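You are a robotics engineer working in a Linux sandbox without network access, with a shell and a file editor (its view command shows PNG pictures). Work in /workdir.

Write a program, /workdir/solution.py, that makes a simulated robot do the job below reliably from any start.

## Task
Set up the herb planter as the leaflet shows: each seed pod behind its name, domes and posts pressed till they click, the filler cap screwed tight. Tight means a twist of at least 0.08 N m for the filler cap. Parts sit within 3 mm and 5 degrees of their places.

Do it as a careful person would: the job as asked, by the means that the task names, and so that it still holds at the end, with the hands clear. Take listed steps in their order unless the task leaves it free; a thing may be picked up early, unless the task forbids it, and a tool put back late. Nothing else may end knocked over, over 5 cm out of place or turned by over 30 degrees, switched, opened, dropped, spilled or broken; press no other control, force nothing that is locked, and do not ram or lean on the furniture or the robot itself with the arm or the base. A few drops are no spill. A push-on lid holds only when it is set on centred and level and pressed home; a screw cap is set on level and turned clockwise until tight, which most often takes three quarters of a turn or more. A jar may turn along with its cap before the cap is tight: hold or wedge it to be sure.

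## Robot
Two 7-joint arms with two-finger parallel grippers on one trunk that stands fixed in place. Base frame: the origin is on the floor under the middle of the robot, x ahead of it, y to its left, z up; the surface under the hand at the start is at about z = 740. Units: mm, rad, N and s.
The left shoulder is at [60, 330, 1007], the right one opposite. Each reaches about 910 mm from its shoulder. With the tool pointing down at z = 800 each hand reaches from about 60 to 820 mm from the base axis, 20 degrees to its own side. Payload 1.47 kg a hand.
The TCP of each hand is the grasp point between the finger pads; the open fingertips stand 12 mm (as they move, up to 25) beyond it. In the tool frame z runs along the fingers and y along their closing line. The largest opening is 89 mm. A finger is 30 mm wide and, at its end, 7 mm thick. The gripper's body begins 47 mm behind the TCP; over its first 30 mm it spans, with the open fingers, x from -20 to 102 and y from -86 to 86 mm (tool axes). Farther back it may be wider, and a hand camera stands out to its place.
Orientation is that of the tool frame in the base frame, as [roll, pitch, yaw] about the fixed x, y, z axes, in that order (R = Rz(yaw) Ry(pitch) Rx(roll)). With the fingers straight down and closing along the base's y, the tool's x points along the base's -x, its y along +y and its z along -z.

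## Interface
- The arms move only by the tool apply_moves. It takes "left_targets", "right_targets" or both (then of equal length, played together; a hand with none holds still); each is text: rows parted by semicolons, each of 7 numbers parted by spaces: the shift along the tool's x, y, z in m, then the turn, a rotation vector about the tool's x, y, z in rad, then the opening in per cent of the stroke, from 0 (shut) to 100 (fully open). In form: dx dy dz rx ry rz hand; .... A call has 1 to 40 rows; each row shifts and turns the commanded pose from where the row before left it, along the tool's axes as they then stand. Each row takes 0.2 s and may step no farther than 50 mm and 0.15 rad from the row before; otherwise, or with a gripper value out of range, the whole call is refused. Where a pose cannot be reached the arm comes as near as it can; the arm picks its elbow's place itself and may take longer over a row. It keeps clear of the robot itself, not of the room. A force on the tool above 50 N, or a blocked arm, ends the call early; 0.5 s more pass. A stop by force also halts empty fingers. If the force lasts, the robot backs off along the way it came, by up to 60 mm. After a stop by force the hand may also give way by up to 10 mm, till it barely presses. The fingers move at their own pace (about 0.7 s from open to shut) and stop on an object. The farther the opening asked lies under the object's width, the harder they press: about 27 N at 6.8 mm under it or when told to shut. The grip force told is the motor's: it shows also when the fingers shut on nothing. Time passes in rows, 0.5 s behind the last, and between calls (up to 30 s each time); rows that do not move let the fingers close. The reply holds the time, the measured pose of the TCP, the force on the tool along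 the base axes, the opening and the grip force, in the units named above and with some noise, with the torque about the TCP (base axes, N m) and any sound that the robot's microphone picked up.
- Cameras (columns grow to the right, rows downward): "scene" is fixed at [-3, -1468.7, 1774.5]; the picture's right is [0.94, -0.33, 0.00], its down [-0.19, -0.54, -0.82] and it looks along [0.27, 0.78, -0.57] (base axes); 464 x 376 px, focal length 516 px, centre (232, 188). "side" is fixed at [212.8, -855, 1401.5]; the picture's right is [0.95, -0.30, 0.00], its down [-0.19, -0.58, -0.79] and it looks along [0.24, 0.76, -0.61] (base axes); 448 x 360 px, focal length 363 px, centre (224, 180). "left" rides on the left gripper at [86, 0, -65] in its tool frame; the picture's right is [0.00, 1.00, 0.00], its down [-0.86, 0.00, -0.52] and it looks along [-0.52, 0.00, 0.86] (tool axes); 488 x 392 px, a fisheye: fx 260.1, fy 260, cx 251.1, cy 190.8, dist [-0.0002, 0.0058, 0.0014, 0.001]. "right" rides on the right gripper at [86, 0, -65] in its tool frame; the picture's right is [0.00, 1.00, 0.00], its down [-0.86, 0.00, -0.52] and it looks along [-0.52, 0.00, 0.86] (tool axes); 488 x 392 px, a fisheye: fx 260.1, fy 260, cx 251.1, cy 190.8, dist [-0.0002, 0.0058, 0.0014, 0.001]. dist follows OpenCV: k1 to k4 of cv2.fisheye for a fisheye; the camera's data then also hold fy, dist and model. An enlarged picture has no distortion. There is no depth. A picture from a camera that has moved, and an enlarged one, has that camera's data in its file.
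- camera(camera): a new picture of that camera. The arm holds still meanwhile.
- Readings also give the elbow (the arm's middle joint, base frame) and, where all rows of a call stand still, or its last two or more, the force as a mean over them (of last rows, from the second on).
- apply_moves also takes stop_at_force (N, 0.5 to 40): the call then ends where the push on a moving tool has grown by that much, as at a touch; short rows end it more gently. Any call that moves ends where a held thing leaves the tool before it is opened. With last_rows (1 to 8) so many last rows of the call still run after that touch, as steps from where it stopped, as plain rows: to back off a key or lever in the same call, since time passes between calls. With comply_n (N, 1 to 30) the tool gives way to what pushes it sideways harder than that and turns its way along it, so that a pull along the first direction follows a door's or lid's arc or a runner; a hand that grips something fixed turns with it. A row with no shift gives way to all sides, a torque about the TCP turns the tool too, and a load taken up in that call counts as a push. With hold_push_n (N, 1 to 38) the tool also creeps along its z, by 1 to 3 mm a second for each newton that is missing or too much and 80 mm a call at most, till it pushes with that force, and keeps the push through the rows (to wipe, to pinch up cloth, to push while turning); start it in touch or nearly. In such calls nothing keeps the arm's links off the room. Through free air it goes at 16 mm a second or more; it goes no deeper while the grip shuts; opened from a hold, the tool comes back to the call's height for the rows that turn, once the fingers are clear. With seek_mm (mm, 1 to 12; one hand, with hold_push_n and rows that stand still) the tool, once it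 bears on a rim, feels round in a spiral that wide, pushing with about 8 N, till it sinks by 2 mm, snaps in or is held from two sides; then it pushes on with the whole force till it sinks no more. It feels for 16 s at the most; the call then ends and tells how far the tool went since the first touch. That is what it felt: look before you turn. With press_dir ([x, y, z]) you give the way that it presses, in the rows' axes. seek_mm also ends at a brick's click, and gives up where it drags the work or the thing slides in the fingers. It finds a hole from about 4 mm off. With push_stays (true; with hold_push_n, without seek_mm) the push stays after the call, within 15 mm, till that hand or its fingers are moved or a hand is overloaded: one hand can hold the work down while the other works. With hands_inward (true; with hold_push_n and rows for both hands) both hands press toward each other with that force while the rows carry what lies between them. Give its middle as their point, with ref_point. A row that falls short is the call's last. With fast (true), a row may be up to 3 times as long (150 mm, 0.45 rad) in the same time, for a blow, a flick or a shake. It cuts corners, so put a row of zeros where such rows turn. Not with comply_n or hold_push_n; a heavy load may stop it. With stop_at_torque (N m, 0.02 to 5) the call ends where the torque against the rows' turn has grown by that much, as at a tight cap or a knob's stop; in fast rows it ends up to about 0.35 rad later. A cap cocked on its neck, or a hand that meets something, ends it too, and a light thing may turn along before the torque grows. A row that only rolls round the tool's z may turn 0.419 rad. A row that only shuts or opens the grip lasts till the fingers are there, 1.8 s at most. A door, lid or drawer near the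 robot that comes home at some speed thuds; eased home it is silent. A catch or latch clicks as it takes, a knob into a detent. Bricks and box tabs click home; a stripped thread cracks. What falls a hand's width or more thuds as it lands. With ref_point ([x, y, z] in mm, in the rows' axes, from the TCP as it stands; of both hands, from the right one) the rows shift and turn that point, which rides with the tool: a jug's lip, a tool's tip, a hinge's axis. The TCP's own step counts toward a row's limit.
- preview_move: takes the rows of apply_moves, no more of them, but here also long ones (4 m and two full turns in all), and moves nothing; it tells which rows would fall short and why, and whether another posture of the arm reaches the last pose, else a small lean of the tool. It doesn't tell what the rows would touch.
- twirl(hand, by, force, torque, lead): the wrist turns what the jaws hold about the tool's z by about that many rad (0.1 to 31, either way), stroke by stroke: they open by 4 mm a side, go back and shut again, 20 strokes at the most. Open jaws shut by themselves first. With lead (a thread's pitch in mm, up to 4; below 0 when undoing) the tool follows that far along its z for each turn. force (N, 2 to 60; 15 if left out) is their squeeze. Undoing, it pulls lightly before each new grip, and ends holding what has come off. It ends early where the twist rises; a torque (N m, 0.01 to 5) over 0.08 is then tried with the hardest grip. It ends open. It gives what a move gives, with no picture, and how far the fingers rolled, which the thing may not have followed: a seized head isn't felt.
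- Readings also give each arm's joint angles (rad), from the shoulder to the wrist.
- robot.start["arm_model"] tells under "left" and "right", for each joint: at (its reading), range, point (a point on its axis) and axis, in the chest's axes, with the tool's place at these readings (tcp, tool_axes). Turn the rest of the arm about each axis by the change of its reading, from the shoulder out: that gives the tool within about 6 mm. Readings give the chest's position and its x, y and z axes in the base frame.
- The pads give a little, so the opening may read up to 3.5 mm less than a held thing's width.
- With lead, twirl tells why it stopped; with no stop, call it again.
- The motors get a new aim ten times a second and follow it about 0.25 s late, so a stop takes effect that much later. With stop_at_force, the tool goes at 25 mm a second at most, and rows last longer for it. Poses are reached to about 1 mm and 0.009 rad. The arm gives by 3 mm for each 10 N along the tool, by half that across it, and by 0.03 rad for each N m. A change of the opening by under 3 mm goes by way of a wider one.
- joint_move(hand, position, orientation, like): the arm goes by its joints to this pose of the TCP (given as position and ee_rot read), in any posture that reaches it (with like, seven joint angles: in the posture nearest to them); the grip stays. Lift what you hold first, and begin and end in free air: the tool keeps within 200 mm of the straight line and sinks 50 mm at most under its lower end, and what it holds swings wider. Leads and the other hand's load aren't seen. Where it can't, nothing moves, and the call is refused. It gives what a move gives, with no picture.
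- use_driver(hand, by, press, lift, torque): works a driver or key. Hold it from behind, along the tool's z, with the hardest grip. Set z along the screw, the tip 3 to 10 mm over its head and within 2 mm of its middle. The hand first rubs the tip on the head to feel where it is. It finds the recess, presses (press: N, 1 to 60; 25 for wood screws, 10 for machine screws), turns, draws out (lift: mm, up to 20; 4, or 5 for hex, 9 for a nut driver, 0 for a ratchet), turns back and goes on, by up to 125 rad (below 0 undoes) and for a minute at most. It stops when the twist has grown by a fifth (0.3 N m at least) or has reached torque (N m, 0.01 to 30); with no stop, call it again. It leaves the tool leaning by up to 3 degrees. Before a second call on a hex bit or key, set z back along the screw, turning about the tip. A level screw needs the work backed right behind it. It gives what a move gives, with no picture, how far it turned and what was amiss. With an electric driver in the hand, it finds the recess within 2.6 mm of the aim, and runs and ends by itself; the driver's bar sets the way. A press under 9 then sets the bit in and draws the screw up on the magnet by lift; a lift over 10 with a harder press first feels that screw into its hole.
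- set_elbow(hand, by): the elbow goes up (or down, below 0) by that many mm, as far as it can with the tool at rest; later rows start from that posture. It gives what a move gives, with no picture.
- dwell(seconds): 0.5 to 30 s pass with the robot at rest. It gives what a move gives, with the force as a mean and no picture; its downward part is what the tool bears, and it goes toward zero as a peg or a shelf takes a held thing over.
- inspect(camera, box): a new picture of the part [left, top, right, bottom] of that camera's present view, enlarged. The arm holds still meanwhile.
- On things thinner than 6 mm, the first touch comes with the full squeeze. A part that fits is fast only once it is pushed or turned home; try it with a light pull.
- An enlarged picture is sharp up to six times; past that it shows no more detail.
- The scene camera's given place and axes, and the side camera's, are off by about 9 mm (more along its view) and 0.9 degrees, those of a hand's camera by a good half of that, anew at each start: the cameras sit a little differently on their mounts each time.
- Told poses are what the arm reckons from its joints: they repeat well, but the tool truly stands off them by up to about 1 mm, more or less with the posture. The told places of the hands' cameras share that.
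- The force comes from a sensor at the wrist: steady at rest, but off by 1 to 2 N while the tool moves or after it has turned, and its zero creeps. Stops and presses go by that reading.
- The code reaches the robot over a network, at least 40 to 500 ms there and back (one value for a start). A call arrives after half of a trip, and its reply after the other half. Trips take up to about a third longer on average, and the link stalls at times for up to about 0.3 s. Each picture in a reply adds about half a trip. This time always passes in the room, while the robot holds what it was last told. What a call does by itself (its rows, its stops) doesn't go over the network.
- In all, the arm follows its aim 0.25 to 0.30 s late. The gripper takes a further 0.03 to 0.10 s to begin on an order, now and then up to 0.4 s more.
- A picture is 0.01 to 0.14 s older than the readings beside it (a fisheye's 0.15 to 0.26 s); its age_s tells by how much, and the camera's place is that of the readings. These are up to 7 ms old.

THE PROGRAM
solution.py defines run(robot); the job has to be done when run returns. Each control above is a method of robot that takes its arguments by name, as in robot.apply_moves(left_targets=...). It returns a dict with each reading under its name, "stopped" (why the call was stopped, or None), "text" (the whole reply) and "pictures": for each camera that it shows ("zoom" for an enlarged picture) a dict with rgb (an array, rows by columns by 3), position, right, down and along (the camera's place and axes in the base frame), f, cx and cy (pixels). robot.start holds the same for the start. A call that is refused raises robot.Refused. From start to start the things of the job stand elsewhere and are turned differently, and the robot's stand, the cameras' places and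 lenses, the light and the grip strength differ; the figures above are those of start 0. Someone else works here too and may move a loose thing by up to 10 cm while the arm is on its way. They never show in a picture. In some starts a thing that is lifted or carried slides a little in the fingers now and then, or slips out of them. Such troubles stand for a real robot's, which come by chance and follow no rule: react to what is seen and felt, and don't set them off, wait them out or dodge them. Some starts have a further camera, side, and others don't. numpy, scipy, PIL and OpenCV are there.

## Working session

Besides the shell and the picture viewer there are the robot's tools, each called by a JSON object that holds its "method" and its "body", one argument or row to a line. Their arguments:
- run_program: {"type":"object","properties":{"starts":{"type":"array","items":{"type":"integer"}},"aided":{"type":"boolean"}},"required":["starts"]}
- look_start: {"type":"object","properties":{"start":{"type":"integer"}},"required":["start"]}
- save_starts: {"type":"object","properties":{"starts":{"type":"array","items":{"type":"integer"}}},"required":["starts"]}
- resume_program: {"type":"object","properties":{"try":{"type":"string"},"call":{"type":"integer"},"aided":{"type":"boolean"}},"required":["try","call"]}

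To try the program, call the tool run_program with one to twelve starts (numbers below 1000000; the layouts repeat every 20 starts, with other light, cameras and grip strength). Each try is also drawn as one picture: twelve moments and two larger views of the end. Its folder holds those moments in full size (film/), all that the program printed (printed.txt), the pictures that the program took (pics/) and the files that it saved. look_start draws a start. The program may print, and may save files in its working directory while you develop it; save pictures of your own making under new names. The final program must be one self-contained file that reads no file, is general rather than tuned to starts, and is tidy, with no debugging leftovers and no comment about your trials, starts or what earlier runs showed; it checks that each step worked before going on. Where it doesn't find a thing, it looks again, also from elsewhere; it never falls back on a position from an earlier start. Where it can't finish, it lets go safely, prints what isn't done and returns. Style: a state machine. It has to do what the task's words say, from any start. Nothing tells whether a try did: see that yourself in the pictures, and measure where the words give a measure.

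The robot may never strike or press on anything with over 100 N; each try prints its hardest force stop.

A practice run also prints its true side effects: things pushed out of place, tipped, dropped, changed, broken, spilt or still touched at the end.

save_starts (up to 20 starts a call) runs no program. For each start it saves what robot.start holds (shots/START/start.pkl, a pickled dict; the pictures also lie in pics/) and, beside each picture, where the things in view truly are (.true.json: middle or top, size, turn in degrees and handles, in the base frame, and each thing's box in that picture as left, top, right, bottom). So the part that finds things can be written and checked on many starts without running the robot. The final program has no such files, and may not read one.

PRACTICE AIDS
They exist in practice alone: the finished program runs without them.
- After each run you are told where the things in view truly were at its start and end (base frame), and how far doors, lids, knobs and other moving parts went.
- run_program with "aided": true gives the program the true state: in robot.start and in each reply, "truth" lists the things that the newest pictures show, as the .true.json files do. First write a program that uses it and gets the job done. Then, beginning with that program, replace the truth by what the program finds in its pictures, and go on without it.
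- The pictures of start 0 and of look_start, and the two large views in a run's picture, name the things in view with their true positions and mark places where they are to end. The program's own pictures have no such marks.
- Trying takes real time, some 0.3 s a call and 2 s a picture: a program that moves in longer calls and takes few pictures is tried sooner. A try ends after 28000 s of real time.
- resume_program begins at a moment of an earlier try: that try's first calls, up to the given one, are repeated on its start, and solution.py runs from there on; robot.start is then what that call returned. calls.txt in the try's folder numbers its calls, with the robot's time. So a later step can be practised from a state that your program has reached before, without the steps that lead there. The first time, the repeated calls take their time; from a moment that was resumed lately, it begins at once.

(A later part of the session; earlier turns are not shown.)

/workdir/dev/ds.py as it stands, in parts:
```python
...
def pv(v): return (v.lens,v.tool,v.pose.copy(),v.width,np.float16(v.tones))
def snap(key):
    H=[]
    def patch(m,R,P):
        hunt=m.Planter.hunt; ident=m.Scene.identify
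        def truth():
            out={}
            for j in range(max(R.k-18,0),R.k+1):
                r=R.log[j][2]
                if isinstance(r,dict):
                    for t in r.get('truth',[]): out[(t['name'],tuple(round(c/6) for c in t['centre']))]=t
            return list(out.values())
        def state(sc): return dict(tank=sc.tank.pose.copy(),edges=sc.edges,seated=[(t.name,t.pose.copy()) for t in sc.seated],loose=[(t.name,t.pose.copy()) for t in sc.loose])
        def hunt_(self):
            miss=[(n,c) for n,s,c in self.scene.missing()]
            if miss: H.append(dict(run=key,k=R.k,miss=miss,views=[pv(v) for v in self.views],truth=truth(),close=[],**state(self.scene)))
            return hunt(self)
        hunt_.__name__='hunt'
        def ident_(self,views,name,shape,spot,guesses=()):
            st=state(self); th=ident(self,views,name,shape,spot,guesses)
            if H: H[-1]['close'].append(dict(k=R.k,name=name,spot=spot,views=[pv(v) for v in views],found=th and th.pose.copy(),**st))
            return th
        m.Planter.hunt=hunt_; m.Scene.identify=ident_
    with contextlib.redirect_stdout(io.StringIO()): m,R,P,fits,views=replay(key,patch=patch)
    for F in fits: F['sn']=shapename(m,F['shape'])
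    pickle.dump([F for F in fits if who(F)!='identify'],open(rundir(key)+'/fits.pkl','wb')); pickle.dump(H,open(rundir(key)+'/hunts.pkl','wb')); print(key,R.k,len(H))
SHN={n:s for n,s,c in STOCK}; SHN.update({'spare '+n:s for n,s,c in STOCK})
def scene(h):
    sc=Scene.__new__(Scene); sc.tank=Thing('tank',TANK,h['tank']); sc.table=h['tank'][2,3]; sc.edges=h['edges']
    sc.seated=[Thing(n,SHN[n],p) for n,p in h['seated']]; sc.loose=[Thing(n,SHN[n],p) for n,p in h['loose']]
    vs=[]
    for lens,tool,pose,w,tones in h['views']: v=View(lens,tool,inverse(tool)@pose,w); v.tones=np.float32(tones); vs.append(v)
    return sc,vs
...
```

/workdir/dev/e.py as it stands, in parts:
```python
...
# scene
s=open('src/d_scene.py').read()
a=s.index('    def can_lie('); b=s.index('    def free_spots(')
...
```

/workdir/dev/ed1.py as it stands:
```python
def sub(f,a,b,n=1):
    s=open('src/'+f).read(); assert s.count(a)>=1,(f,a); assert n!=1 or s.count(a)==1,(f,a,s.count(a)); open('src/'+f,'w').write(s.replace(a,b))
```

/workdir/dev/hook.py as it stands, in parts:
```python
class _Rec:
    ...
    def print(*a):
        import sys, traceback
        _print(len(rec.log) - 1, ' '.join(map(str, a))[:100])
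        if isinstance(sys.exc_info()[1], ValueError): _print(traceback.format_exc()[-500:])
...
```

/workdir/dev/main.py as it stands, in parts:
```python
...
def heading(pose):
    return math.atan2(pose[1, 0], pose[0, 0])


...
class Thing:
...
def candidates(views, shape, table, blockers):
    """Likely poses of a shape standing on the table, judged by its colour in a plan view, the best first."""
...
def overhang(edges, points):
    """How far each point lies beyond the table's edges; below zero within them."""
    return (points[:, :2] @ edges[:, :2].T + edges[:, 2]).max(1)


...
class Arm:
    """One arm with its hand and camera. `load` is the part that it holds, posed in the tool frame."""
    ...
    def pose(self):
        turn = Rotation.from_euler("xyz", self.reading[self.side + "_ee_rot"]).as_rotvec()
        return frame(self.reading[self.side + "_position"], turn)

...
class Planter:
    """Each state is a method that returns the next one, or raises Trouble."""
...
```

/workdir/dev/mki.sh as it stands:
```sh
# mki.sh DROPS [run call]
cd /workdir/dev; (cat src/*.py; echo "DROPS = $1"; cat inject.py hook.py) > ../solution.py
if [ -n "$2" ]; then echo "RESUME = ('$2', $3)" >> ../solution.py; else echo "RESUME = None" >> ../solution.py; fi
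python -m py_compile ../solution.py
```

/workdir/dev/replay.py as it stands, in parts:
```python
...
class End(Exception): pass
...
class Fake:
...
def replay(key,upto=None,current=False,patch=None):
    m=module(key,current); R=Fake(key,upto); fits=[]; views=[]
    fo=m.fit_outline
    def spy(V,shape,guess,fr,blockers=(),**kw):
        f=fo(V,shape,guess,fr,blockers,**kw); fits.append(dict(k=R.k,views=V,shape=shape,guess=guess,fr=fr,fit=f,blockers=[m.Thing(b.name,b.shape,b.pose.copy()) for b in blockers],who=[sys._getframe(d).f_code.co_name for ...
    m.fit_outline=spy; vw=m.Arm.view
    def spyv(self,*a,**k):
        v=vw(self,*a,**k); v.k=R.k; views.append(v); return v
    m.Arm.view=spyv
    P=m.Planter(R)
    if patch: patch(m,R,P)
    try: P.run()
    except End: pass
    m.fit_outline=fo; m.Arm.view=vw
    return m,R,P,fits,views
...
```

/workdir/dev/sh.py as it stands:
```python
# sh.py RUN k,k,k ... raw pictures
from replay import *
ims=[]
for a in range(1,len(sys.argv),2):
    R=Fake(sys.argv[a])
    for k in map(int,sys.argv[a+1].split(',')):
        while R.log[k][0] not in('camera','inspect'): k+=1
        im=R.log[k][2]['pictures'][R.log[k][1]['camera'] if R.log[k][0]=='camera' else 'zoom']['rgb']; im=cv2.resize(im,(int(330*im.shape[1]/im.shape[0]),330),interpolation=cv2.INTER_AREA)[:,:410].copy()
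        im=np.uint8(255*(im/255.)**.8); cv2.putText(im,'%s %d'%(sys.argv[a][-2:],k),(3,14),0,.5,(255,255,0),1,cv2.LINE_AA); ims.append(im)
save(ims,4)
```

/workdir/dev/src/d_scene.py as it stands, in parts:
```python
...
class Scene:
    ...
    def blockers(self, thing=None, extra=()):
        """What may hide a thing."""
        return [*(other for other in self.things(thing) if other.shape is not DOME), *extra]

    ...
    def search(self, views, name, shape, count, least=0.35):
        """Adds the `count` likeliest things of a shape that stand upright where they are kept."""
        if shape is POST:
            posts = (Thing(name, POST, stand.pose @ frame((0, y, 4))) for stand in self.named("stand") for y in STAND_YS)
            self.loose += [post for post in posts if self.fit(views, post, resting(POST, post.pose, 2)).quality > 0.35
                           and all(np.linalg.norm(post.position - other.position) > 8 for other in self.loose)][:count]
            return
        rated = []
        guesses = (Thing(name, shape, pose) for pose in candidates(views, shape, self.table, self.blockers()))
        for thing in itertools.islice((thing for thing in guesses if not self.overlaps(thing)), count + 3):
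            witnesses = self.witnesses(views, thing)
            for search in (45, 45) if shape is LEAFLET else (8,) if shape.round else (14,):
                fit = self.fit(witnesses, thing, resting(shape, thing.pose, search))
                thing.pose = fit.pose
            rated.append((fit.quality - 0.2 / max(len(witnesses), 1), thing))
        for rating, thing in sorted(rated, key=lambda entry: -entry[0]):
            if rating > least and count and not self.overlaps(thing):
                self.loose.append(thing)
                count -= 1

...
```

View /workdir/dev/v.png

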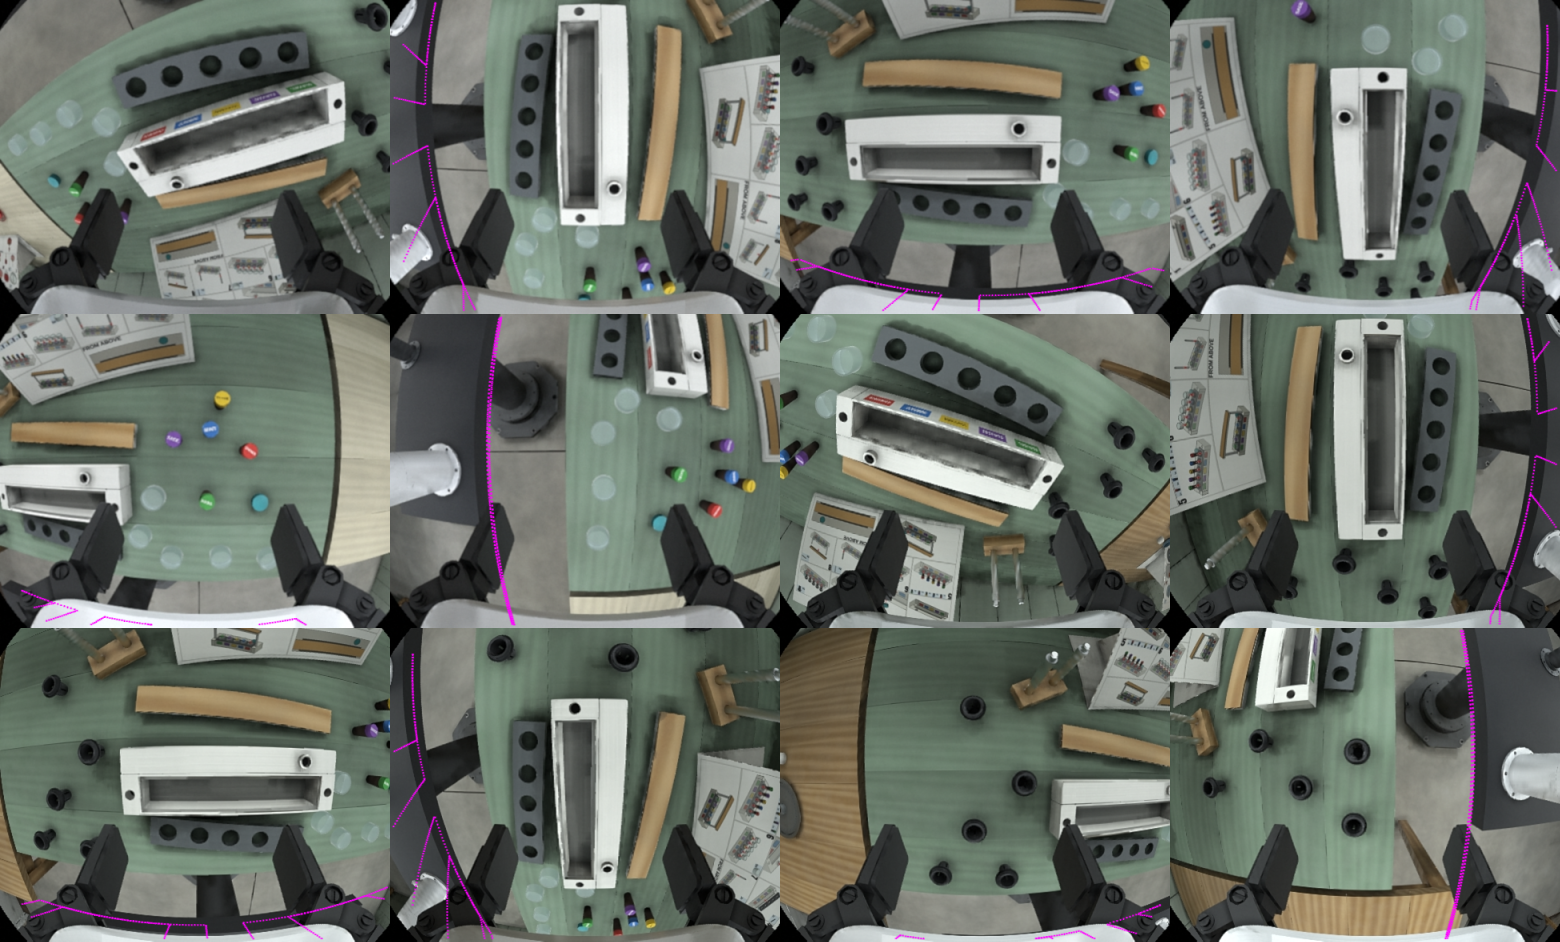

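```bash
cd /workdir/dev; export OMP_NUM_THREADS=1; python - <<'E'
from ed1 import sub
sub('d_scene.py','''        guesses = (Thing(name, shape, pose) for pose in candidates(views, shape, self.table, self.blockers()))
''','''        guesses = (Thing(name, shape, pose) for pose in candidates(views, shape, self.table, self.blockers())
                   if overhang(self.edges, pose[None, :3, 3]) < 15)
''')
E
python - <<'E'
from replay import *
def patch(m,R,P):
    def choose(self): raise End()
    m.Planter.choose=choose
m,R,P,fits,views=replay('018_start34',patch=patch,current=True)
Fs=[F for F in fits if F['shape'] is m.LEAFLET]
for F in Fs: print(len(F['views']),F['guess'][:3,3].round(),heading(F['guess']),F['fit'].pose[:3,3].round(),heading(F['fit'].pose),F['fit'].quality,F['fit'].count)
print(len(P.scene.loose))
E
sh mki.sh "[['pot','pot','pod','pod'],['cap','dome','dome'],['pot','pod','pod','dome'],['deck','post','post','bar']]"
```

```text
2 [ 825. -100.  741.] 0.17453292519943292 [825. -95. 741.] 0.13917021114444753 0.8968609865470852 223
2 [825. -95. 741.] 0.13917021114444753 [825. -95. 741.] 0.1391628618355585 0.8968609865470852 223
4 [815. -50. 741.] 0.08726646259971647 [825. -95. 741.] 0.13903752843749242 0.7723785166240409 391
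4 [825. -95. 741.] 0.13903752843749242 [825. -95. 741.] 0.1390397865469149 0.7672634271099744 391
4 [815.   0. 741.] 0.08726646259971647 [813.  -9. 741.] 0.1387972197034488 0.450524532959096 415
4 [813.  -9. 741.] 0.1387972197034488 [813.  -9. 741.] 0.1387668736450121 0.4480709889669631 415
3 [880. -85. 741.] 0.17453292519943292 [825. -95. 741.] 0.1382817914291027 0.993006993006993 286
3 [825. -95. 741.] 0.1382817914291027 [825. -95. 741.] 0.13829105699251737 0.993006993006993 286
22
```

```bash
cd /workdir; grep -n "^DROPS\|^RESUME" solution.py; ls runs | tail -3
```

```text
1970:DROPS = [['pot','pot','pod','pod'],['cap','dome','dome'],['pot','pod','pod','dome'],['deck','post','post','bar']]
2089:RESUME = None
018_start37
018_start38
018_start39
```

{"method": "run_program", "body": {
  "starts": [40,41,42,43,44,45,46,47],
  "aided": true
}}

```text
start 40: the program ran to its end; ended at 1202 s after 476 calls; force stops 0; side effects: none; picture: runs/019_start40/film.png
truly, at the start (base frame, mm): planter tank middle [476.0, -36.0, 775.0], turned -81.0 degrees; planting deck middle [340.0, -79.0, 748.0], turned -89.0 degrees; net pot middle [347.0, 351.0, 767.0], turned -176.0 degrees; basil seed pod middle [646.0, -313.0, 772.0], turned -74.0 degrees; net pot middle [473.0, 366.0, 767.0], turned -14.0 degrees; sage seed pod middle [559.0, -279.0, 772.0], turned -101.0 degrees; net pot middle [392.0, 207.0, 767.0], turned 179.0 degrees; thyme seed pod middle [580.0, -422.0, 772.0], turned -99.0 degrees; net pot middle [739.0, 267.0, 767.0], turned 35.0 degrees; mint seed pod middle [518.0, -364.0, 772.0], turned -112.0 degrees; net pot middle [468.0, 228.0, 767.0], turned -25.0 degrees; chives seed pod middle [538.0, -468.0, 772.0], turned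 -92.0 degrees; lamp bar middle [616.0, -45.0, 750.0], turned -84.0 degrees; grow dome middle [341.0, -300.0, 755.0], turned -100.0 degrees; grow dome middle [337.0, -383.0, 755.0], turned -96.0 degrees; grow dome middle [482.0, -527.0, 755.0], turned -74.0 degrees
truly, at the end (base frame, mm): planter tank middle [476.0, -36.0, 775.0], turned -81.0 degrees; planting deck middle [455.0, -38.0, 802.0], turned -81.0 degrees; net pot middle [347.0, 351.0, 767.0], turned -176.0 degrees; basil seed pod middle [646.0, -313.0, 772.0], turned -74.0 degrees; net pot middle [473.0, 366.0, 767.0], turned -14.0 degrees; sage seed pod middle [446.0, 22.0, 802.0], turned 36.0 degrees; net pot middle [455.0, -37.0, 795.0], turned -70.0 degrees; thyme seed pod middle [455.0, -37.0, 802.0], turned -100.0 degrees; net pot middle [739.0, 267.0, 767.0], turned 35.0 degrees; mint seed pod middle [518.0, -364.0, 772.0], turned -112.0 degrees; net pot middle [446.0, 22.0, 795.0], turned 45.0 degrees; chives seed pod middle [538.0, -468.0, 772.0], turned -92.0 degrees; lamp bar middle [616.0, -45.0, 750.0], turned -84.0 degrees; grow dome middle [455.0, -37.0, 828.0], turned -52.0 degrees; grow dome middle [337.0, -383.0, 755.0], turned -96.0 degrees; grow dome middle [446.0, 22.0, 828.0], turned -20.0 degrees
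60 carry (net pot): let go at [447.  19. 898.]
117 net pot l [469 227 768] 0.0 26 
127 carry (net pot): the arm did not get there
137 carry (net pot): the arm did not get there
147 carry (net pot): the arm did not get there
217 net pot l [321 -25 768] 0.0 26 
232 seated net pot
232 choose: not found: net pot
260 net pot l [535  94 767] 3.1 -8 over
286 seated net pot
295 carry (sage pod): let go at [ 496. -113.  933.]
325 thyme pod r [ 580 -423  773] 0.0 27 
334 carry (thyme pod): let go at [ 581. -423.  934.]
364 thyme pod r [ 579 -422  773] 0.0 26 
379 seated thyme pod
379 sage pod r [ 530 -114  813] 1.5 -24 over
405 seated sage pod
415 carry (dome): let go at [ 340. -299.  915.]
445 dome r [ 482 -526  757] 0.0 26 
460 seated dome
475 seated dome
476 The planter is set up.
real 1672 cpu 240 calls 477

start 41: the program ran to its end; ended at 1093 s after 411 calls; force stops 0; side effects: none; picture: runs/019_start41/film.png
truly, at the start (base frame, mm): planter tank middle [520.0, 39.0, 775.0], turned -94.0 degrees; planting deck middle [391.0, 18.0, 748.0], turned -92.0 degrees; net pot middle [401.0, 259.0, 767.0], turned 44.0 degrees; basil seed pod middle [720.0, -214.0, 772.0], turned -83.0 degrees; net pot middle [400.0, 410.0, 767.0], turned -67.0 degrees; sage seed pod middle [638.0, -230.0, 772.0], turned -109.0 degrees; net pot middle [478.0, 275.0, 767.0], turned -105.0 degrees; thyme seed pod middle [669.0, -327.0, 772.0], turned -67.0 degrees; net pot middle [626.0, 434.0, 767.0], turned 122.0 degrees; mint seed pod middle [653.0, -280.0, 772.0], turned -91.0 degrees; net pot middle [499.0, 397.0, 767.0], turned -121.0 degrees; chives seed pod middle [605.0, -353.0, 772.0], turned -86.0 degrees; lamp bar middle [644.0, -4.0, 750.0],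 turned 92.0 degrees; grow dome middle [403.0, -194.0, 755.0], turned 83.0 degrees; grow dome middle [406.0, -271.0, 755.0], turned 0.0 degrees; grow dome middle [404.0, -393.0, 755.0], turned -72.0 degrees
truly, at the end (base frame, mm): planter tank middle [520.0, 39.0, 775.0], turned -94.0 degrees; planting deck middle [499.0, 40.0, 802.0], turned -94.0 degrees; net pot middle [395.0, 264.0, 767.0], turned 43.0 degrees; basil seed pod middle [720.0, -214.0, 772.0], turned -83.0 degrees; net pot middle [400.0, 410.0, 767.0], turned -67.0 degrees; sage seed pod middle [638.0, -230.0, 772.0], turned -109.0 degrees; net pot middle [473.0, 284.0, 767.0], turned -131.0 degrees; thyme seed pod middle [669.0, -327.0, 772.0], turned -67.0 degrees; net pot middle [626.0, 434.0, 767.0], turned 122.0 degrees; mint seed pod middle [653.0, -280.0, 772.0], turned -91.0 degrees; net pot middle [499.0, 397.0, 767.0], turned -121.0 degrees; chives seed pod middle [605.0, -353.0, 772.0], turned -86.0 degrees; lamp bar middle [644.0, -4.0, 750.0], turned 92.0 degrees; grow dome middle [397.0, -192.0, 755.0], turned 83.0 degrees; grow dome middle [399.0, -275.0, 755.0], turned 8.0 degrees; grow dome middle [404.0, -393.0, 755.0], turned -72.0 degrees
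39 carry (deck): let go at [499.  41. 858.]
68 seated deck
77 carry (post): let go at [ 486. -130.  995.]
132 post l [584 332 834] 0.0 26 
143 carry (post): let go at [552. 178. 995.]
217 post r [ 488 -276  748] 1.6 -15 over
244 seated post
244 choose: not found: post
301 choose: not found: post
329 choose: no hand can take: post
349 choose: no hand can take: post
369 choose: no hand can take: post
388 choose: no hand can take: post
408 choose: no hand can take: post
411 Not done: post
411 The planter is set up.
real 1542 cpu 270 calls 412

start 42: the program ran to its end; ended at 1752 s after 667 calls; force stops 0; side effects: none; picture: runs/019_start42/film.png
truly, at the start (base frame, mm): planter tank middle [540.0, -29.0, 775.0], turned -89.0 degrees; planting deck middle [407.0, -74.0, 748.0], turned -89.0 degrees; net pot middle [569.0, 220.0, 767.0], turned 111.0 degrees; basil seed pod middle [652.0, -314.0, 772.0], turned -100.0 degrees; net pot middle [426.0, 358.0, 767.0], turned 2.0 degrees; sage seed pod middle [594.0, -300.0, 772.0], turned -5.0 degrees; net pot middle [394.0, 269.0, 767.0], turned -76.0 degrees; thyme seed pod middle [748.0, -363.0, 772.0], turned -86.0 degrees; net pot middle [641.0, 361.0, 767.0], turned -49.0 degrees; mint seed pod middle [637.0, -392.0, 772.0], turned -107.0 degrees; net pot middle [421.0, 170.0, 767.0], turned 110.0 degrees; chives seed pod middle [610.0, -450.0, 772.0], turned -95.0 degrees; lamp bar middle [648.0, -41.0, 750.0], turned -93.0 degrees; grow dome middle [425.0, -279.0, 755.0], turned 83.0 degrees; grow dome middle [426.0, -393.0, 755.0], turned -98.0 degrees; grow dome middle [425.0, -463.0, 755.0], turned -80.0 degrees
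truly, at the end (base frame, mm): planter tank middle [540.0, -29.0, 775.0], turned -89.0 degrees; planting deck middle [520.0, -30.0, 802.0], turned -89.0 degrees; net pot middle [569.0, 220.0, 767.0], turned 111.0 degrees; basil seed pod middle [652.0, -314.0, 772.0], turned -100.0 degrees; net pot middle [426.0, 358.0, 767.0], turned 2.0 degrees; sage seed pod middle [594.0, -300.0, 772.0], turned -5.0 degrees; net pot middle [521.0, -31.0, 795.0], turned -167.0 degrees; thyme seed pod middle [613.0, 44.0, 752.0], turned 1.0 degrees; net pot middle [524.0, -150.0, 795.0], turned -48.0 degrees; mint seed pod middle [637.0, -392.0, 772.0], turned -107.0 degrees; net pot middle [421.0, 170.0, 767.0], turned 110.0 degrees; chives seed pod middle [542.0, -237.0, 752.0], turned 92.0 degrees; lamp bar middle [650.0, -40.0, 750.0], turned -93.0 degrees; grow dome middle [521.0, -31.0, 828.0], turned 15.0 degrees; grow dome middle [426.0, -393.0, 755.0], turned -98.0 degrees; grow dome middle [425.0, -463.0, 755.0], turned -80.0 degrees
60 carry (net pot): let go at [617. 282. 916.]
91 net pot l [394 269 767] 0.0 26 
106 seated net pot
106 net pot l [519 358 758] 1.3 -3 over
131 seated net pot
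140 carry (chives pod): let go at [ 558. -271.  918.]
172 thyme pod r [ 748 -364  772] 0.0 23 
181 carry (thyme pod): let go at [565. -96. 932.]
213 chives pod r [ 560 -233  753] 1.5 -57 drag
248 chives pod r [ 557 -234  753] 1.5 -57 drag
283 chives pod r [ 550 -236  753] 1.5 -56 drag
317 chives pod r [ 548 -236  753] 1.5 -59 drag
351 chives pod r [ 544 -237  753] 1.5 -56 drag
364 Not done: chives pod
364 thyme pod l [610 -72 753] 1.5 -61 drag
397 thyme pod l [609 -78 754] 1.5 -83 drag
432 thyme pod l [609 -81 753] 1.5 -63 drag
466 thyme pod l [611 -59 753] 1.5 -64 drag
510 thyme pod l [611 -14 772] 3.1 -54 drag
544 thyme pod l [612  43 753] 1.5 -68 drag
579 thyme pod l [613  43 753] 1.5 -62 drag
593 Not done: thyme pod
602 carry (dome): let go at [519. -30. 881.]
633 dome l [421 -63 756] 0.0 27 
650 seated dome
666 seated dome
667 The planter is set up.
real 2357 cpu 514 calls 668

start 43: the program ran to its end; ended at 2095 s after 749 calls; force stops 0; side effects: herbs dome2 on the floor; picture: runs/019_start43/film.png
truly, at the start (base frame, mm): planter tank middle [555.0, -120.0, 775.0], turned -91.0 degrees; planting deck middle [439.0, -151.0, 748.0], turned -86.0 degrees; net pot middle [577.0, 293.0, 767.0], turned -2.0 degrees; basil seed pod middle [586.0, -388.0, 772.0], turned -103.0 degrees; net pot middle [466.0, 317.0, 767.0], turned 77.0 degrees; sage seed pod middle [620.0, -341.0, 772.0], turned -86.0 degrees; net pot middle [506.0, 177.0, 767.0], turned 125.0 degrees; thyme seed pod middle [768.0, -455.0, 772.0], turned -4.0 degrees; net pot middle [680.0, 338.0, 767.0], turned 25.0 degrees; mint seed pod middle [699.0, -392.0, 772.0], turned -58.0 degrees; net pot middle [747.0, 260.0, 767.0], turned -160.0 degrees; chives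 seed pod middle [629.0, -491.0, 772.0], turned -78.0 degrees; lamp bar middle [699.0, -103.0, 750.0], turned 94.0 degrees; grow dome middle [431.0, -378.0, 755.0], turned -91.0 degrees; grow dome middle [456.0, -446.0, 755.0], turned 13.0 degrees; grow dome middle [520.0, -576.0, 755.0], turned -82.0 degrees
truly, at the end (base frame, mm): planter tank middle [555.0, -120.0, 775.0], turned -91.0 degrees; planting deck middle [535.0, -120.0, 802.0], turned -91.0 degrees; net pot middle [533.0, -240.0, 795.0], turned -59.0 degrees; basil seed pod middle [591.0, -429.0, 752.0], turned -152.0 degrees; net pot middle [466.0, 317.0, 767.0], turned 77.0 degrees; sage seed pod middle [620.0, -341.0, 772.0], turned -86.0 degrees; net pot middle [538.0, 0.0, 795.0], turned 84.0 degrees; thyme seed pod middle [768.0, -455.0, 772.0], turned -4.0 degrees; net pot middle [680.0, 338.0, 767.0], turned 25.0 degrees; mint seed pod middle [699.0, -392.0, 772.0], turned -58.0 degrees; net pot middle [747.0, 260.0, 767.0], turned -160.0 degrees; chives seed pod middle [629.0, -491.0, 772.0], turned -78.0 degrees; lamp bar middle [699.0, -103.0, 750.0], turned 94.0 degrees; grow dome middle [431.0, -378.0, 755.0], turned -91.0 degrees; grow dome middle [456.0, -446.0, 755.0], turned 13.0 degrees; grow dome middle [343.0, -741.0, 15.0], turned -2.0 degrees
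41 carry (filler cap): let go at [ 582. -316.  866.]
82 choose: no hand can take: filler cap
103 choose: no hand can take: filler cap
124 choose: no hand can take: filler cap
143 choose: no hand can take: filler cap
164 choose: no hand can take: filler cap
183 choose: no hand can take: filler cap
187 Not done: filler cap
248 carry (dome): let go at [ 530. -205.  889.]
307 dome r [ 515 -360  756] 0.0 23 
316 carry (dome): let go at [ 528. -120.  889.]
383 dome r [ 595 -151  824] 1.5 -6 over
409 seated dome
409 choose: not found: dome
464 choose: not found: dome
519 choose: not found: dome
578 choose: not found: dome
633 choose: not found: dome
688 choose: not found: dome
745 choose: not found: dome
749 Not done: dome
749 The planter is set up.
real 2611 cpu 529 calls 750

start 44: the program ran to its end; ended at 2306 s after 805 calls; force stops 0; side effects: herbs pot0 on the floor; picture: runs/019_start44/film.png
truly, at the start (base frame, mm): planter tank middle [519.0, -118.0, 775.0], turned -95.0 degrees; planting deck middle [391.0, -77.0, 748.0], turned -86.0 degrees; net pot middle [322.0, 257.0, 767.0], turned 101.0 degrees; basil seed pod middle [715.0, -368.0, 772.0], turned 81.0 degrees; net pot middle [421.0, 237.0, 767.0], turned -50.0 degrees; sage seed pod middle [598.0, -350.0, 772.0], turned -86.0 degrees; net pot middle [445.0, 126.0, 767.0], turned 0.0 degrees; thyme seed pod middle [661.0, -438.0, 772.0], turned 40.0 degrees; net pot middle [538.0, 157.0, 767.0], turned -167.0 degrees; mint seed pod middle [584.0, -421.0, 772.0], turned -91.0 degrees; net pot middle [782.0, 257.0, 767.0], turned 154.0 degrees; chives seed pod middle [664.0, -493.0, 772.0], turned -54.0 degrees; lamp bar middle [641.0, -105.0, 750.0], turned -89.0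 degrees; grow dome middle [388.0, -369.0, 755.0], turned -96.0 degrees; grow dome middle [447.0, -436.0, 755.0], turned -93.0 degrees; grow dome middle [380.0, -531.0, 755.0], turned -62.0 degrees
truly, at the end (base frame, mm): planter tank middle [519.0, -118.0, 775.0], turned -95.0 degrees; planting deck middle [498.0, -117.0, 802.0], turned -94.0 degrees; net pot middle [177.0, 3.0, 64.0], turned 35.0 degrees; basil seed pod middle [715.0, -368.0, 772.0], turned 81.0 degrees; net pot middle [512.0, -12.0, 825.0], turned 102.0 degrees; sage seed pod middle [598.0, -350.0, 772.0], turned -86.0 degrees; net pot middle [445.0, 126.0, 767.0], turned 0.0 degrees; thyme seed pod middle [661.0, -438.0, 772.0], turned 40.0 degrees; net pot middle [538.0, 157.0, 767.0], turned -167.0 degrees; mint seed pod middle [584.0, -421.0, 772.0], turned -91.0 degrees; net pot middle [782.0, 257.0, 767.0], turned 154.0 degrees; chives seed pod middle [664.0, -493.0, 772.0], turned -54.0 degrees; lamp bar middle [641.0, -105.0, 750.0], turned -89.0 degrees; grow dome middle [388.0, -369.0, 755.0], turned -96.0 degrees; grow dome middle [447.0, -436.0, 755.0], turned -93.0 degrees; grow dome middle [380.0, -531.0, 755.0], turned -62.0 degrees
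61 carry (net pot): let go at [346. 225. 892.]
124 net pot l [421 238 767] 0.0 26 
136 approach (net pot): the hand met something
202 choose: not found: net pot
269 choose: not found: net pot
332 choose: not found: net pot
394 choose: not found: net pot
458 choose: not found: net pot
462 Not done: net pot
462 choose: not found: net pot
518 choose: not found: net pot
571 choose: not found: net pot
627 choose: not found: net pot
685 choose: not found: net pot
743 choose: not found: net pot
801 choose: not found: net pot
805 Not done: net pot
805 The planter is set up.
real 3116 cpu 526 calls 806

start 45: the program ran to its end; ended at 1946 s after 807 calls; force stops 0; side effects: none; picture: runs/019_start45/film.png
truly, at the start (base frame, mm): planter tank middle [559.0, -65.0, 775.0], turned -89.0 degrees; planting deck middle [434.0, -91.0, 748.0], turned -89.0 degrees; net pot middle [444.0, 187.0, 767.0], turned 139.0 degrees; basil seed pod middle [771.0, -319.0, 772.0], turned -72.0 degrees; net pot middle [471.0, 265.0, 767.0], turned -85.0 degrees; sage seed pod middle [683.0, -305.0, 772.0], turned -100.0 degrees; net pot middle [803.0, 299.0, 767.0], turned -39.0 degrees; thyme seed pod middle [800.0, -370.0, 772.0], turned -152.0 degrees; net pot middle [552.0, 264.0, 767.0], turned -179.0 degrees; mint seed pod middle [730.0, -367.0, 772.0], turned 2.0 degrees; net pot middle [561.0, 189.0, 767.0], turned -104.0 degrees; chives seed pod middle [656.0, -355.0, 772.0], turned -71.0 degrees; lamp bar middle [714.0, -79.0, 750.0], turned -95.0 degrees; grow dome middle [451.0, -316.0, 755.0], turned -92.0 degrees; grow dome middle [460.0, -383.0, 755.0], turned -90.0 degrees; grow dome middle [440.0, -464.0, 755.0], turned 42.0 degrees
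truly, at the end (base frame, mm): planter tank middle [559.0, -65.0, 775.0], turned -89.0 degrees; planting deck middle [538.0, -65.0, 802.0], turned -89.0 degrees; net pot middle [217.0, 32.0, 73.0], turned -15.0 degrees; basil seed pod middle [771.0, -319.0, 772.0], turned -72.0 degrees; net pot middle [471.0, 265.0, 767.0], turned -85.0 degrees; sage seed pod middle [653.0, -204.0, 752.0], turned 168.0 degrees; net pot middle [803.0, 299.0, 767.0], turned -39.0 degrees; thyme seed pod middle [800.0, -370.0, 772.0], turned -152.0 degrees; net pot middle [552.0, 264.0, 767.0], turned -179.0 degrees; mint seed pod middle [730.0, -367.0, 772.0], turned 2.0 degrees; net pot middle [536.0, -4.0, 795.0], turned -12.0 degrees; chives seed pod middle [656.0, -355.0, 772.0], turned -71.0 degrees; lamp bar middle [714.0, -79.0, 750.0], turned -95.0 degrees; grow dome middle [451.0, -316.0, 755.0], turned -92.0 degrees; grow dome middle [460.0, -383.0, 755.0], turned -90.0 degrees; grow dome middle [536.0, -4.0, 828.0], turned 99.0 degrees
60 carry (net pot): let go at [538.  -6. 895.]
118 net pot l [561 190 767] 0.0 26 
158 nudge (net pot): it catches on the way down
169 align (net pot): it cannot be made out between the fingers
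180 align (net pot): it cannot be made out between the fingers
247 net pot r [444 107 758] 1.3 -5 over
273 seated net pot
273 choose: not found: net pot
330 choose: not found: net pot
384 choose: not found: net pot
438 choose: not found: net pot
493 choose: not found: net pot
549 choose: not found: net pot
608 choose: not found: net pot
612 Not done: net pot
621 carry (sage pod): let go at [ 629. -193.  913.]
652 choose: no hand can take: sage pod
671 choose: no hand can take: sage pod
692 choose: no hand can take: sage pod
713 choose: no hand can take: sage pod
734 choose: no hand can take: sage pod
753 choose: no hand can take: sage pod
757 Not done: sage pod
759 find (dome): it is not where it was
791 dome r [ 410 -548  756] 0.0 26 
807 The planter is set up.
real 2847 cpu 411 calls 808

start 46: the program ran to its end; ended at 1424 s after 616 calls; force stops 0; side effects: none; picture: runs/019_start46/film.png
truly, at the start (base frame, mm): planter tank middle [431.0, -18.0, 775.0], turned -84.0 degrees; planting deck middle [309.0, -46.0, 748.0], turned -92.0 degrees; net pot middle [373.0, 245.0, 767.0], turned -69.0 degrees; basil seed pod middle [645.0, -275.0, 772.0], turned -119.0 degrees; net pot middle [469.0, 296.0, 767.0], turned -91.0 degrees; sage seed pod middle [527.0, -249.0, 772.0], turned -70.0 degrees; net pot middle [479.0, 459.0, 767.0], turned -9.0 degrees; thyme seed pod middle [617.0, -344.0, 772.0], turned -107.0 degrees; net pot middle [555.0, 370.0, 767.0], turned 91.0 degrees; mint seed pod middle [564.0, -304.0, 772.0], turned -105.0 degrees; net pot middle [732.0, 257.0, 767.0], turned 79.0 degrees; chives seed pod middle [504.0, -412.0, 772.0], turned -17.0 degrees; lamp bar middle [587.0, -13.0, 750.0], turned -89.0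 degrees; grow dome middle [314.0, -265.0, 755.0], turned -87.0 degrees; grow dome middle [363.0, -343.0, 755.0], turned -110.0 degrees; grow dome middle [372.0, -433.0, 755.0], turned -23.0 degrees
truly, at the end (base frame, mm): planter tank middle [431.0, -18.0, 775.0], turned -84.0 degrees; planting deck middle [411.0, -20.0, 802.0], turned -84.0 degrees; net pot middle [373.0, 245.0, 767.0], turned -69.0 degrees; basil seed pod middle [538.0, 54.0, 752.0], turned -155.0 degrees; net pot middle [460.0, 293.0, 767.0], turned -95.0 degrees; sage seed pod middle [405.0, 40.0, 802.0], turned 167.0 degrees; net pot middle [479.0, 459.0, 767.0], turned -9.0 degrees; thyme seed pod middle [617.0, -344.0, 772.0], turned -107.0 degrees; net pot middle [405.0, 40.0, 795.0], turned -60.0 degrees; mint seed pod middle [564.0, -304.0, 772.0], turned -105.0 degrees; net pot middle [400.0, 99.0, 795.0], turned 38.0 degrees; chives seed pod middle [504.0, -412.0, 772.0], turned -17.0 degrees; lamp bar middle [587.0, -13.0, 750.0], turned -89.0 degrees; grow dome middle [314.0, -265.0, 755.0], turned -87.0 degrees; grow dome middle [405.0, 40.0, 828.0], turned -45.0 degrees; grow dome middle [372.0, -433.0, 755.0], turned -23.0 degrees
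61 carry (net pot): let go at [ 496.  268. 1016.]
100 net pot l [732 257 768] 0.0 20 
115 seated net pot
115 net pot l [454 347 758] 1.3 -48 aside
154 net pot l [370 350 758] 1.3 -5 over
180 seated net pot
189 carry (basil pod): let go at [444.  30. 922.]
220 sage pod r [ 527 -249  772] 0.0 27 
231 carry (sage pod): let go at [421.   4. 922.]
262 sage pod l [548 -54 753] 1.5 -58 aside
301 sage pod l [332 337 753] 1.5 -4 over
327 seated sage pod
327 basil pod r [539  53 753] 1.5 -48 drag
360 basil pod l [539  53 753] 1.5 -49 drag
393 basil pod l [539  54 753] 1.5 -48 drag
427 basil pod r [539  53 753] 1.5 -48 drag
462 basil pod l [538  54 752] 1.5 -50 drag
495 basil pod r [538  54 753] 1.5 -49 drag
530 basil pod l [539  54 753] 1.5 -52 drag
543 Not done: basil pod
552 carry (dome): let go at [406.  20. 915.]
582 dome l [413 -45 826] 0.0 25 
599 seated dome
615 seated dome
616 The planter is set up.
real 1895 cpu 269 calls 617

start 47: the program ran to its end; ended at 1896 s after 680 calls; force stops 0; side effects: none; picture: runs/019_start47/film.png
truly, at the start (base frame, mm): planter tank middle [521.0, -5.0, 775.0], turned -93.0 degrees; planting deck middle [395.0, -30.0, 748.0], turned -96.0 degrees; net pot middle [399.0, 270.0, 767.0], turned -63.0 degrees; basil seed pod middle [666.0, -230.0, 772.0], turned -98.0 degrees; net pot middle [597.0, 380.0, 767.0], turned 58.0 degrees; sage seed pod middle [582.0, -232.0, 772.0], turned -72.0 degrees; net pot middle [776.0, 235.0, 767.0], turned 169.0 degrees; thyme seed pod middle [716.0, -287.0, 772.0], turned -114.0 degrees; net pot middle [485.0, 451.0, 767.0], turned -19.0 degrees; mint seed pod middle [583.0, -284.0, 772.0], turned -100.0 degrees; net pot middle [558.0, 248.0, 767.0], turned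 82.0 degrees; chives seed pod middle [609.0, -353.0, 772.0], turned -107.0 degrees; lamp bar middle [641.0, -3.0, 750.0], turned -88.0 degrees; grow dome middle [381.0, -269.0, 755.0], turned -5.0 degrees; grow dome middle [413.0, -342.0, 755.0], turned -79.0 degrees; grow dome middle [426.0, -466.0, 755.0], turned -72.0 degrees
truly, at the end (base frame, mm): planter tank middle [521.0, -5.0, 775.0], turned -93.0 degrees; planting deck middle [499.0, -5.0, 802.0], turned -93.0 degrees; net pot middle [399.0, 270.0, 767.0], turned -63.0 degrees; basil seed pod middle [666.0, -230.0, 772.0], turned -98.0 degrees; net pot middle [597.0, 380.0, 767.0], turned 58.0 degrees; sage seed pod middle [582.0, -232.0, 772.0], turned -72.0 degrees; net pot middle [776.0, 235.0, 767.0], turned 169.0 degrees; thyme seed pod middle [716.0, -287.0, 772.0], turned -114.0 degrees; net pot middle [495.0, 26.0, 825.0], turned -163.0 degrees; mint seed pod middle [583.0, -284.0, 772.0], turned -100.0 degrees; net pot middle [507.0, 78.0, 838.0], turned -139.0 degrees; chives seed pod middle [609.0, -353.0, 772.0], turned -107.0 degrees; lamp bar middle [641.0, -3.0, 750.0], turned -88.0 degrees; grow dome middle [381.0, -269.0, 755.0], turned -5.0 degrees; grow dome middle [413.0, -342.0, 755.0], turned -79.0 degrees; grow dome middle [426.0, -466.0, 755.0], turned -72.0 degrees
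61 carry (net pot): let go at [503.  57. 897.]
118 net pot l [558 248 767] 0.0 25 
127 carry (net pot): the arm did not get there
137 carry (net pot): the arm did not get there
151 approach (net pot): the hand met something
217 choose: not found: net pot
280 choose: not found: net pot
343 choose: not found: net pot
346 Not done: net pot
346 choose: not found: net pot
401 choose: not found: net pot
455 choose: not found: net pot
509 choose: not found: net pot
567 choose: not found: net pot
622 choose: not found: net pot
676 choose: not found: net pot
680 Not done: net pot
680 The planter is set up.
real 2409 cpu 447 calls 681
```

```bash
cd /workdir/dev; export OMP_NUM_THREADS=1; cp -r src src_old4; rm -f ../runs/017*/fits.pkl; sed -i "s/pickle.dump(\[F for F in fits if who(F)!='identify'\],open(rundir(key)+'\/fits.pkl','wb')); //" ds.py
sed -i 's/def snap(key):/def snap(key):\n    key,upto=(key.split(":")+[0])[:2]; upto=int(upto) or None/; s/replay(key,patch=patch)/replay(key,upto,patch=patch)/' ds.py
python - <<'E'
import re
s=open('replay.py').read()
s=s.replace("""    m.fit_outline=spy; vw=m.Arm.view""","""    vw=m.Arm.view
    if not patch or getattr(patch,'spy',False): m.fit_outline=spy""").replace("v.k=R.k; views.append(v); return v","v.k=R.k; (views.append(v) if m.fit_outline is spy else None); return v")
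open('replay.py','w').write(s)
E
cat > cl.py <<'E'
from replay import *
for a in sys.argv[1:]:
    run,k0,k1=a.split(':'); R=Fake(run); print(run,[k for k,(n,_,r) in enumerate(R.log) if n=='inspect' and int(k0)<=k<=int(k1)])
E
python cl.py 019_start40:60:120 019_start44:60:125 019_start45:60:120 019_start47:60:120 019_start41:143:330 019_start43:41:82 019_start45:621:652 019_start46:189:220 019_start42:140:213
nohup sh -c "python ds.py 019_start40 019_start41:330 019_start44:270 019_start47:281" > a.log 2>&1 &
nohup sh -c "python ds.py 019_start45:660 019_start43:410 019_start42:400 019_start46:361" > b.log 2>&1 &
```

```text
019_start40 [84, 86, 88, 90, 92, 94, 96, 98, 102, 104, 106, 108, 111, 113, 115, 117]
019_start44 [88, 90, 92, 94, 98, 100, 102, 104, 108, 110, 112, 114, 118, 120, 122, 124]
019_start45 [84, 86, 88, 90, 92, 94, 96, 98, 102, 104, 106, 108, 112, 114, 116, 118]
019_start47 [84, 86, 88, 90, 94, 96, 98, 100, 102, 104, 106, 108, 112, 114, 116, 118]
019_start41 [167, 169, 171, 173, 175, 177, 179, 181, 185, 187, 191, 193, 195, 197, 199, 203, 205, 207, 209, 211, 213, 215, 217, 221, 228, 230, 238, 239, 244, 267, 269, 271, 273, 275, 279, 281, 283, 285, 287, 289, 291, 295, 297, 299, 301, 323, 325, 327, 329]
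019_start43 [68, 70, 72, 74, 76, 78, 80, 82]
019_start45 [646, 648, 650, 652]
019_start46 [214, 216, 218, 220]
019_start42 [166, 168, 170, 172, 174, 207, 209, 211, 213]
```

```bash
cd /workdir/dev; export OMP_NUM_THREADS=1; python sh.py 019_start40 68,70,84,86 019_start44 72,74,88,90 019_start45 68,70,84,86 019_start47 68,70,84,86
```

```text
(no output)
```

View /workdir/dev/v.png

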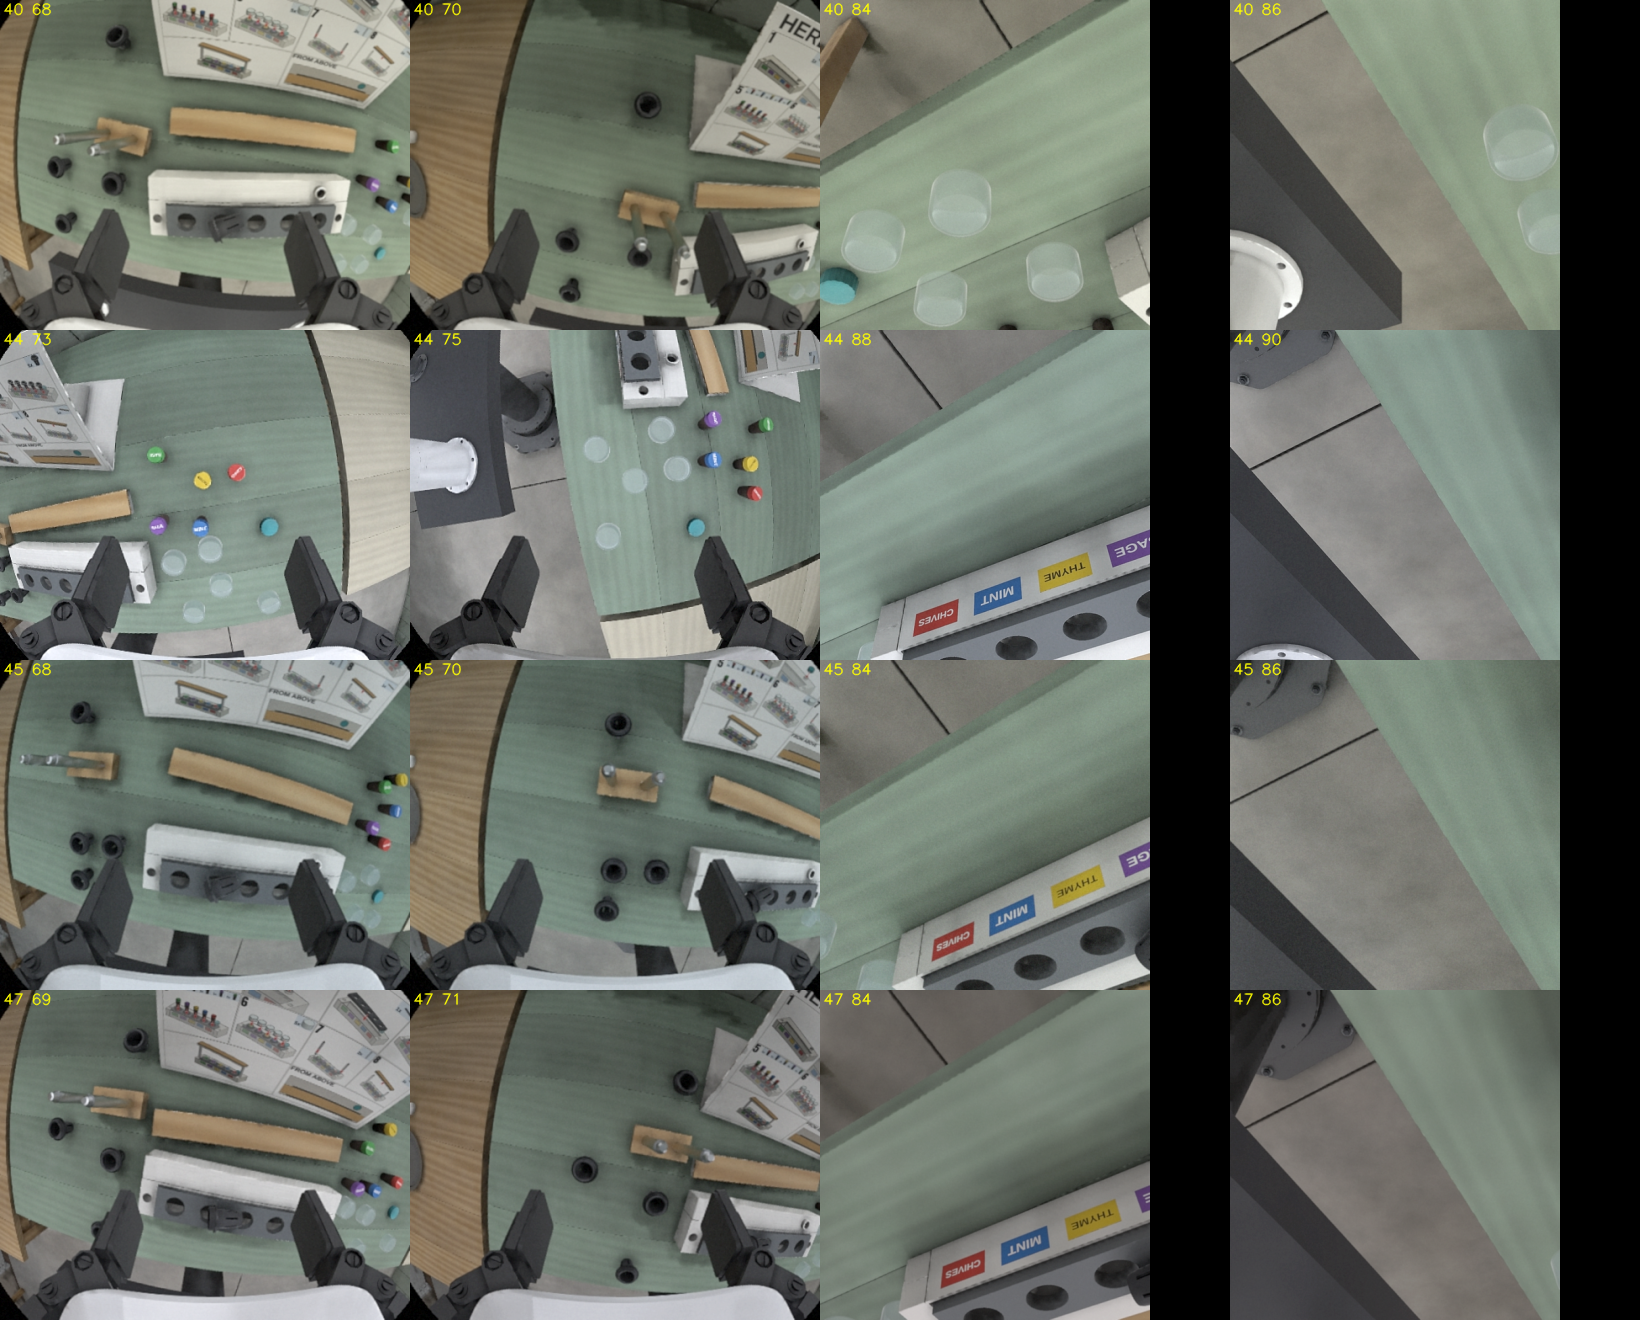

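```bash
cd /workdir/dev; export OMP_NUM_THREADS=1; python sh.py 019_start41 323,325,327,329 019_start43 76,78,80,82 019_start45 646,648 019_start46 214,216 019_start42 166,168,207,209; cat a.log b.log
```

```text
(no output)
```

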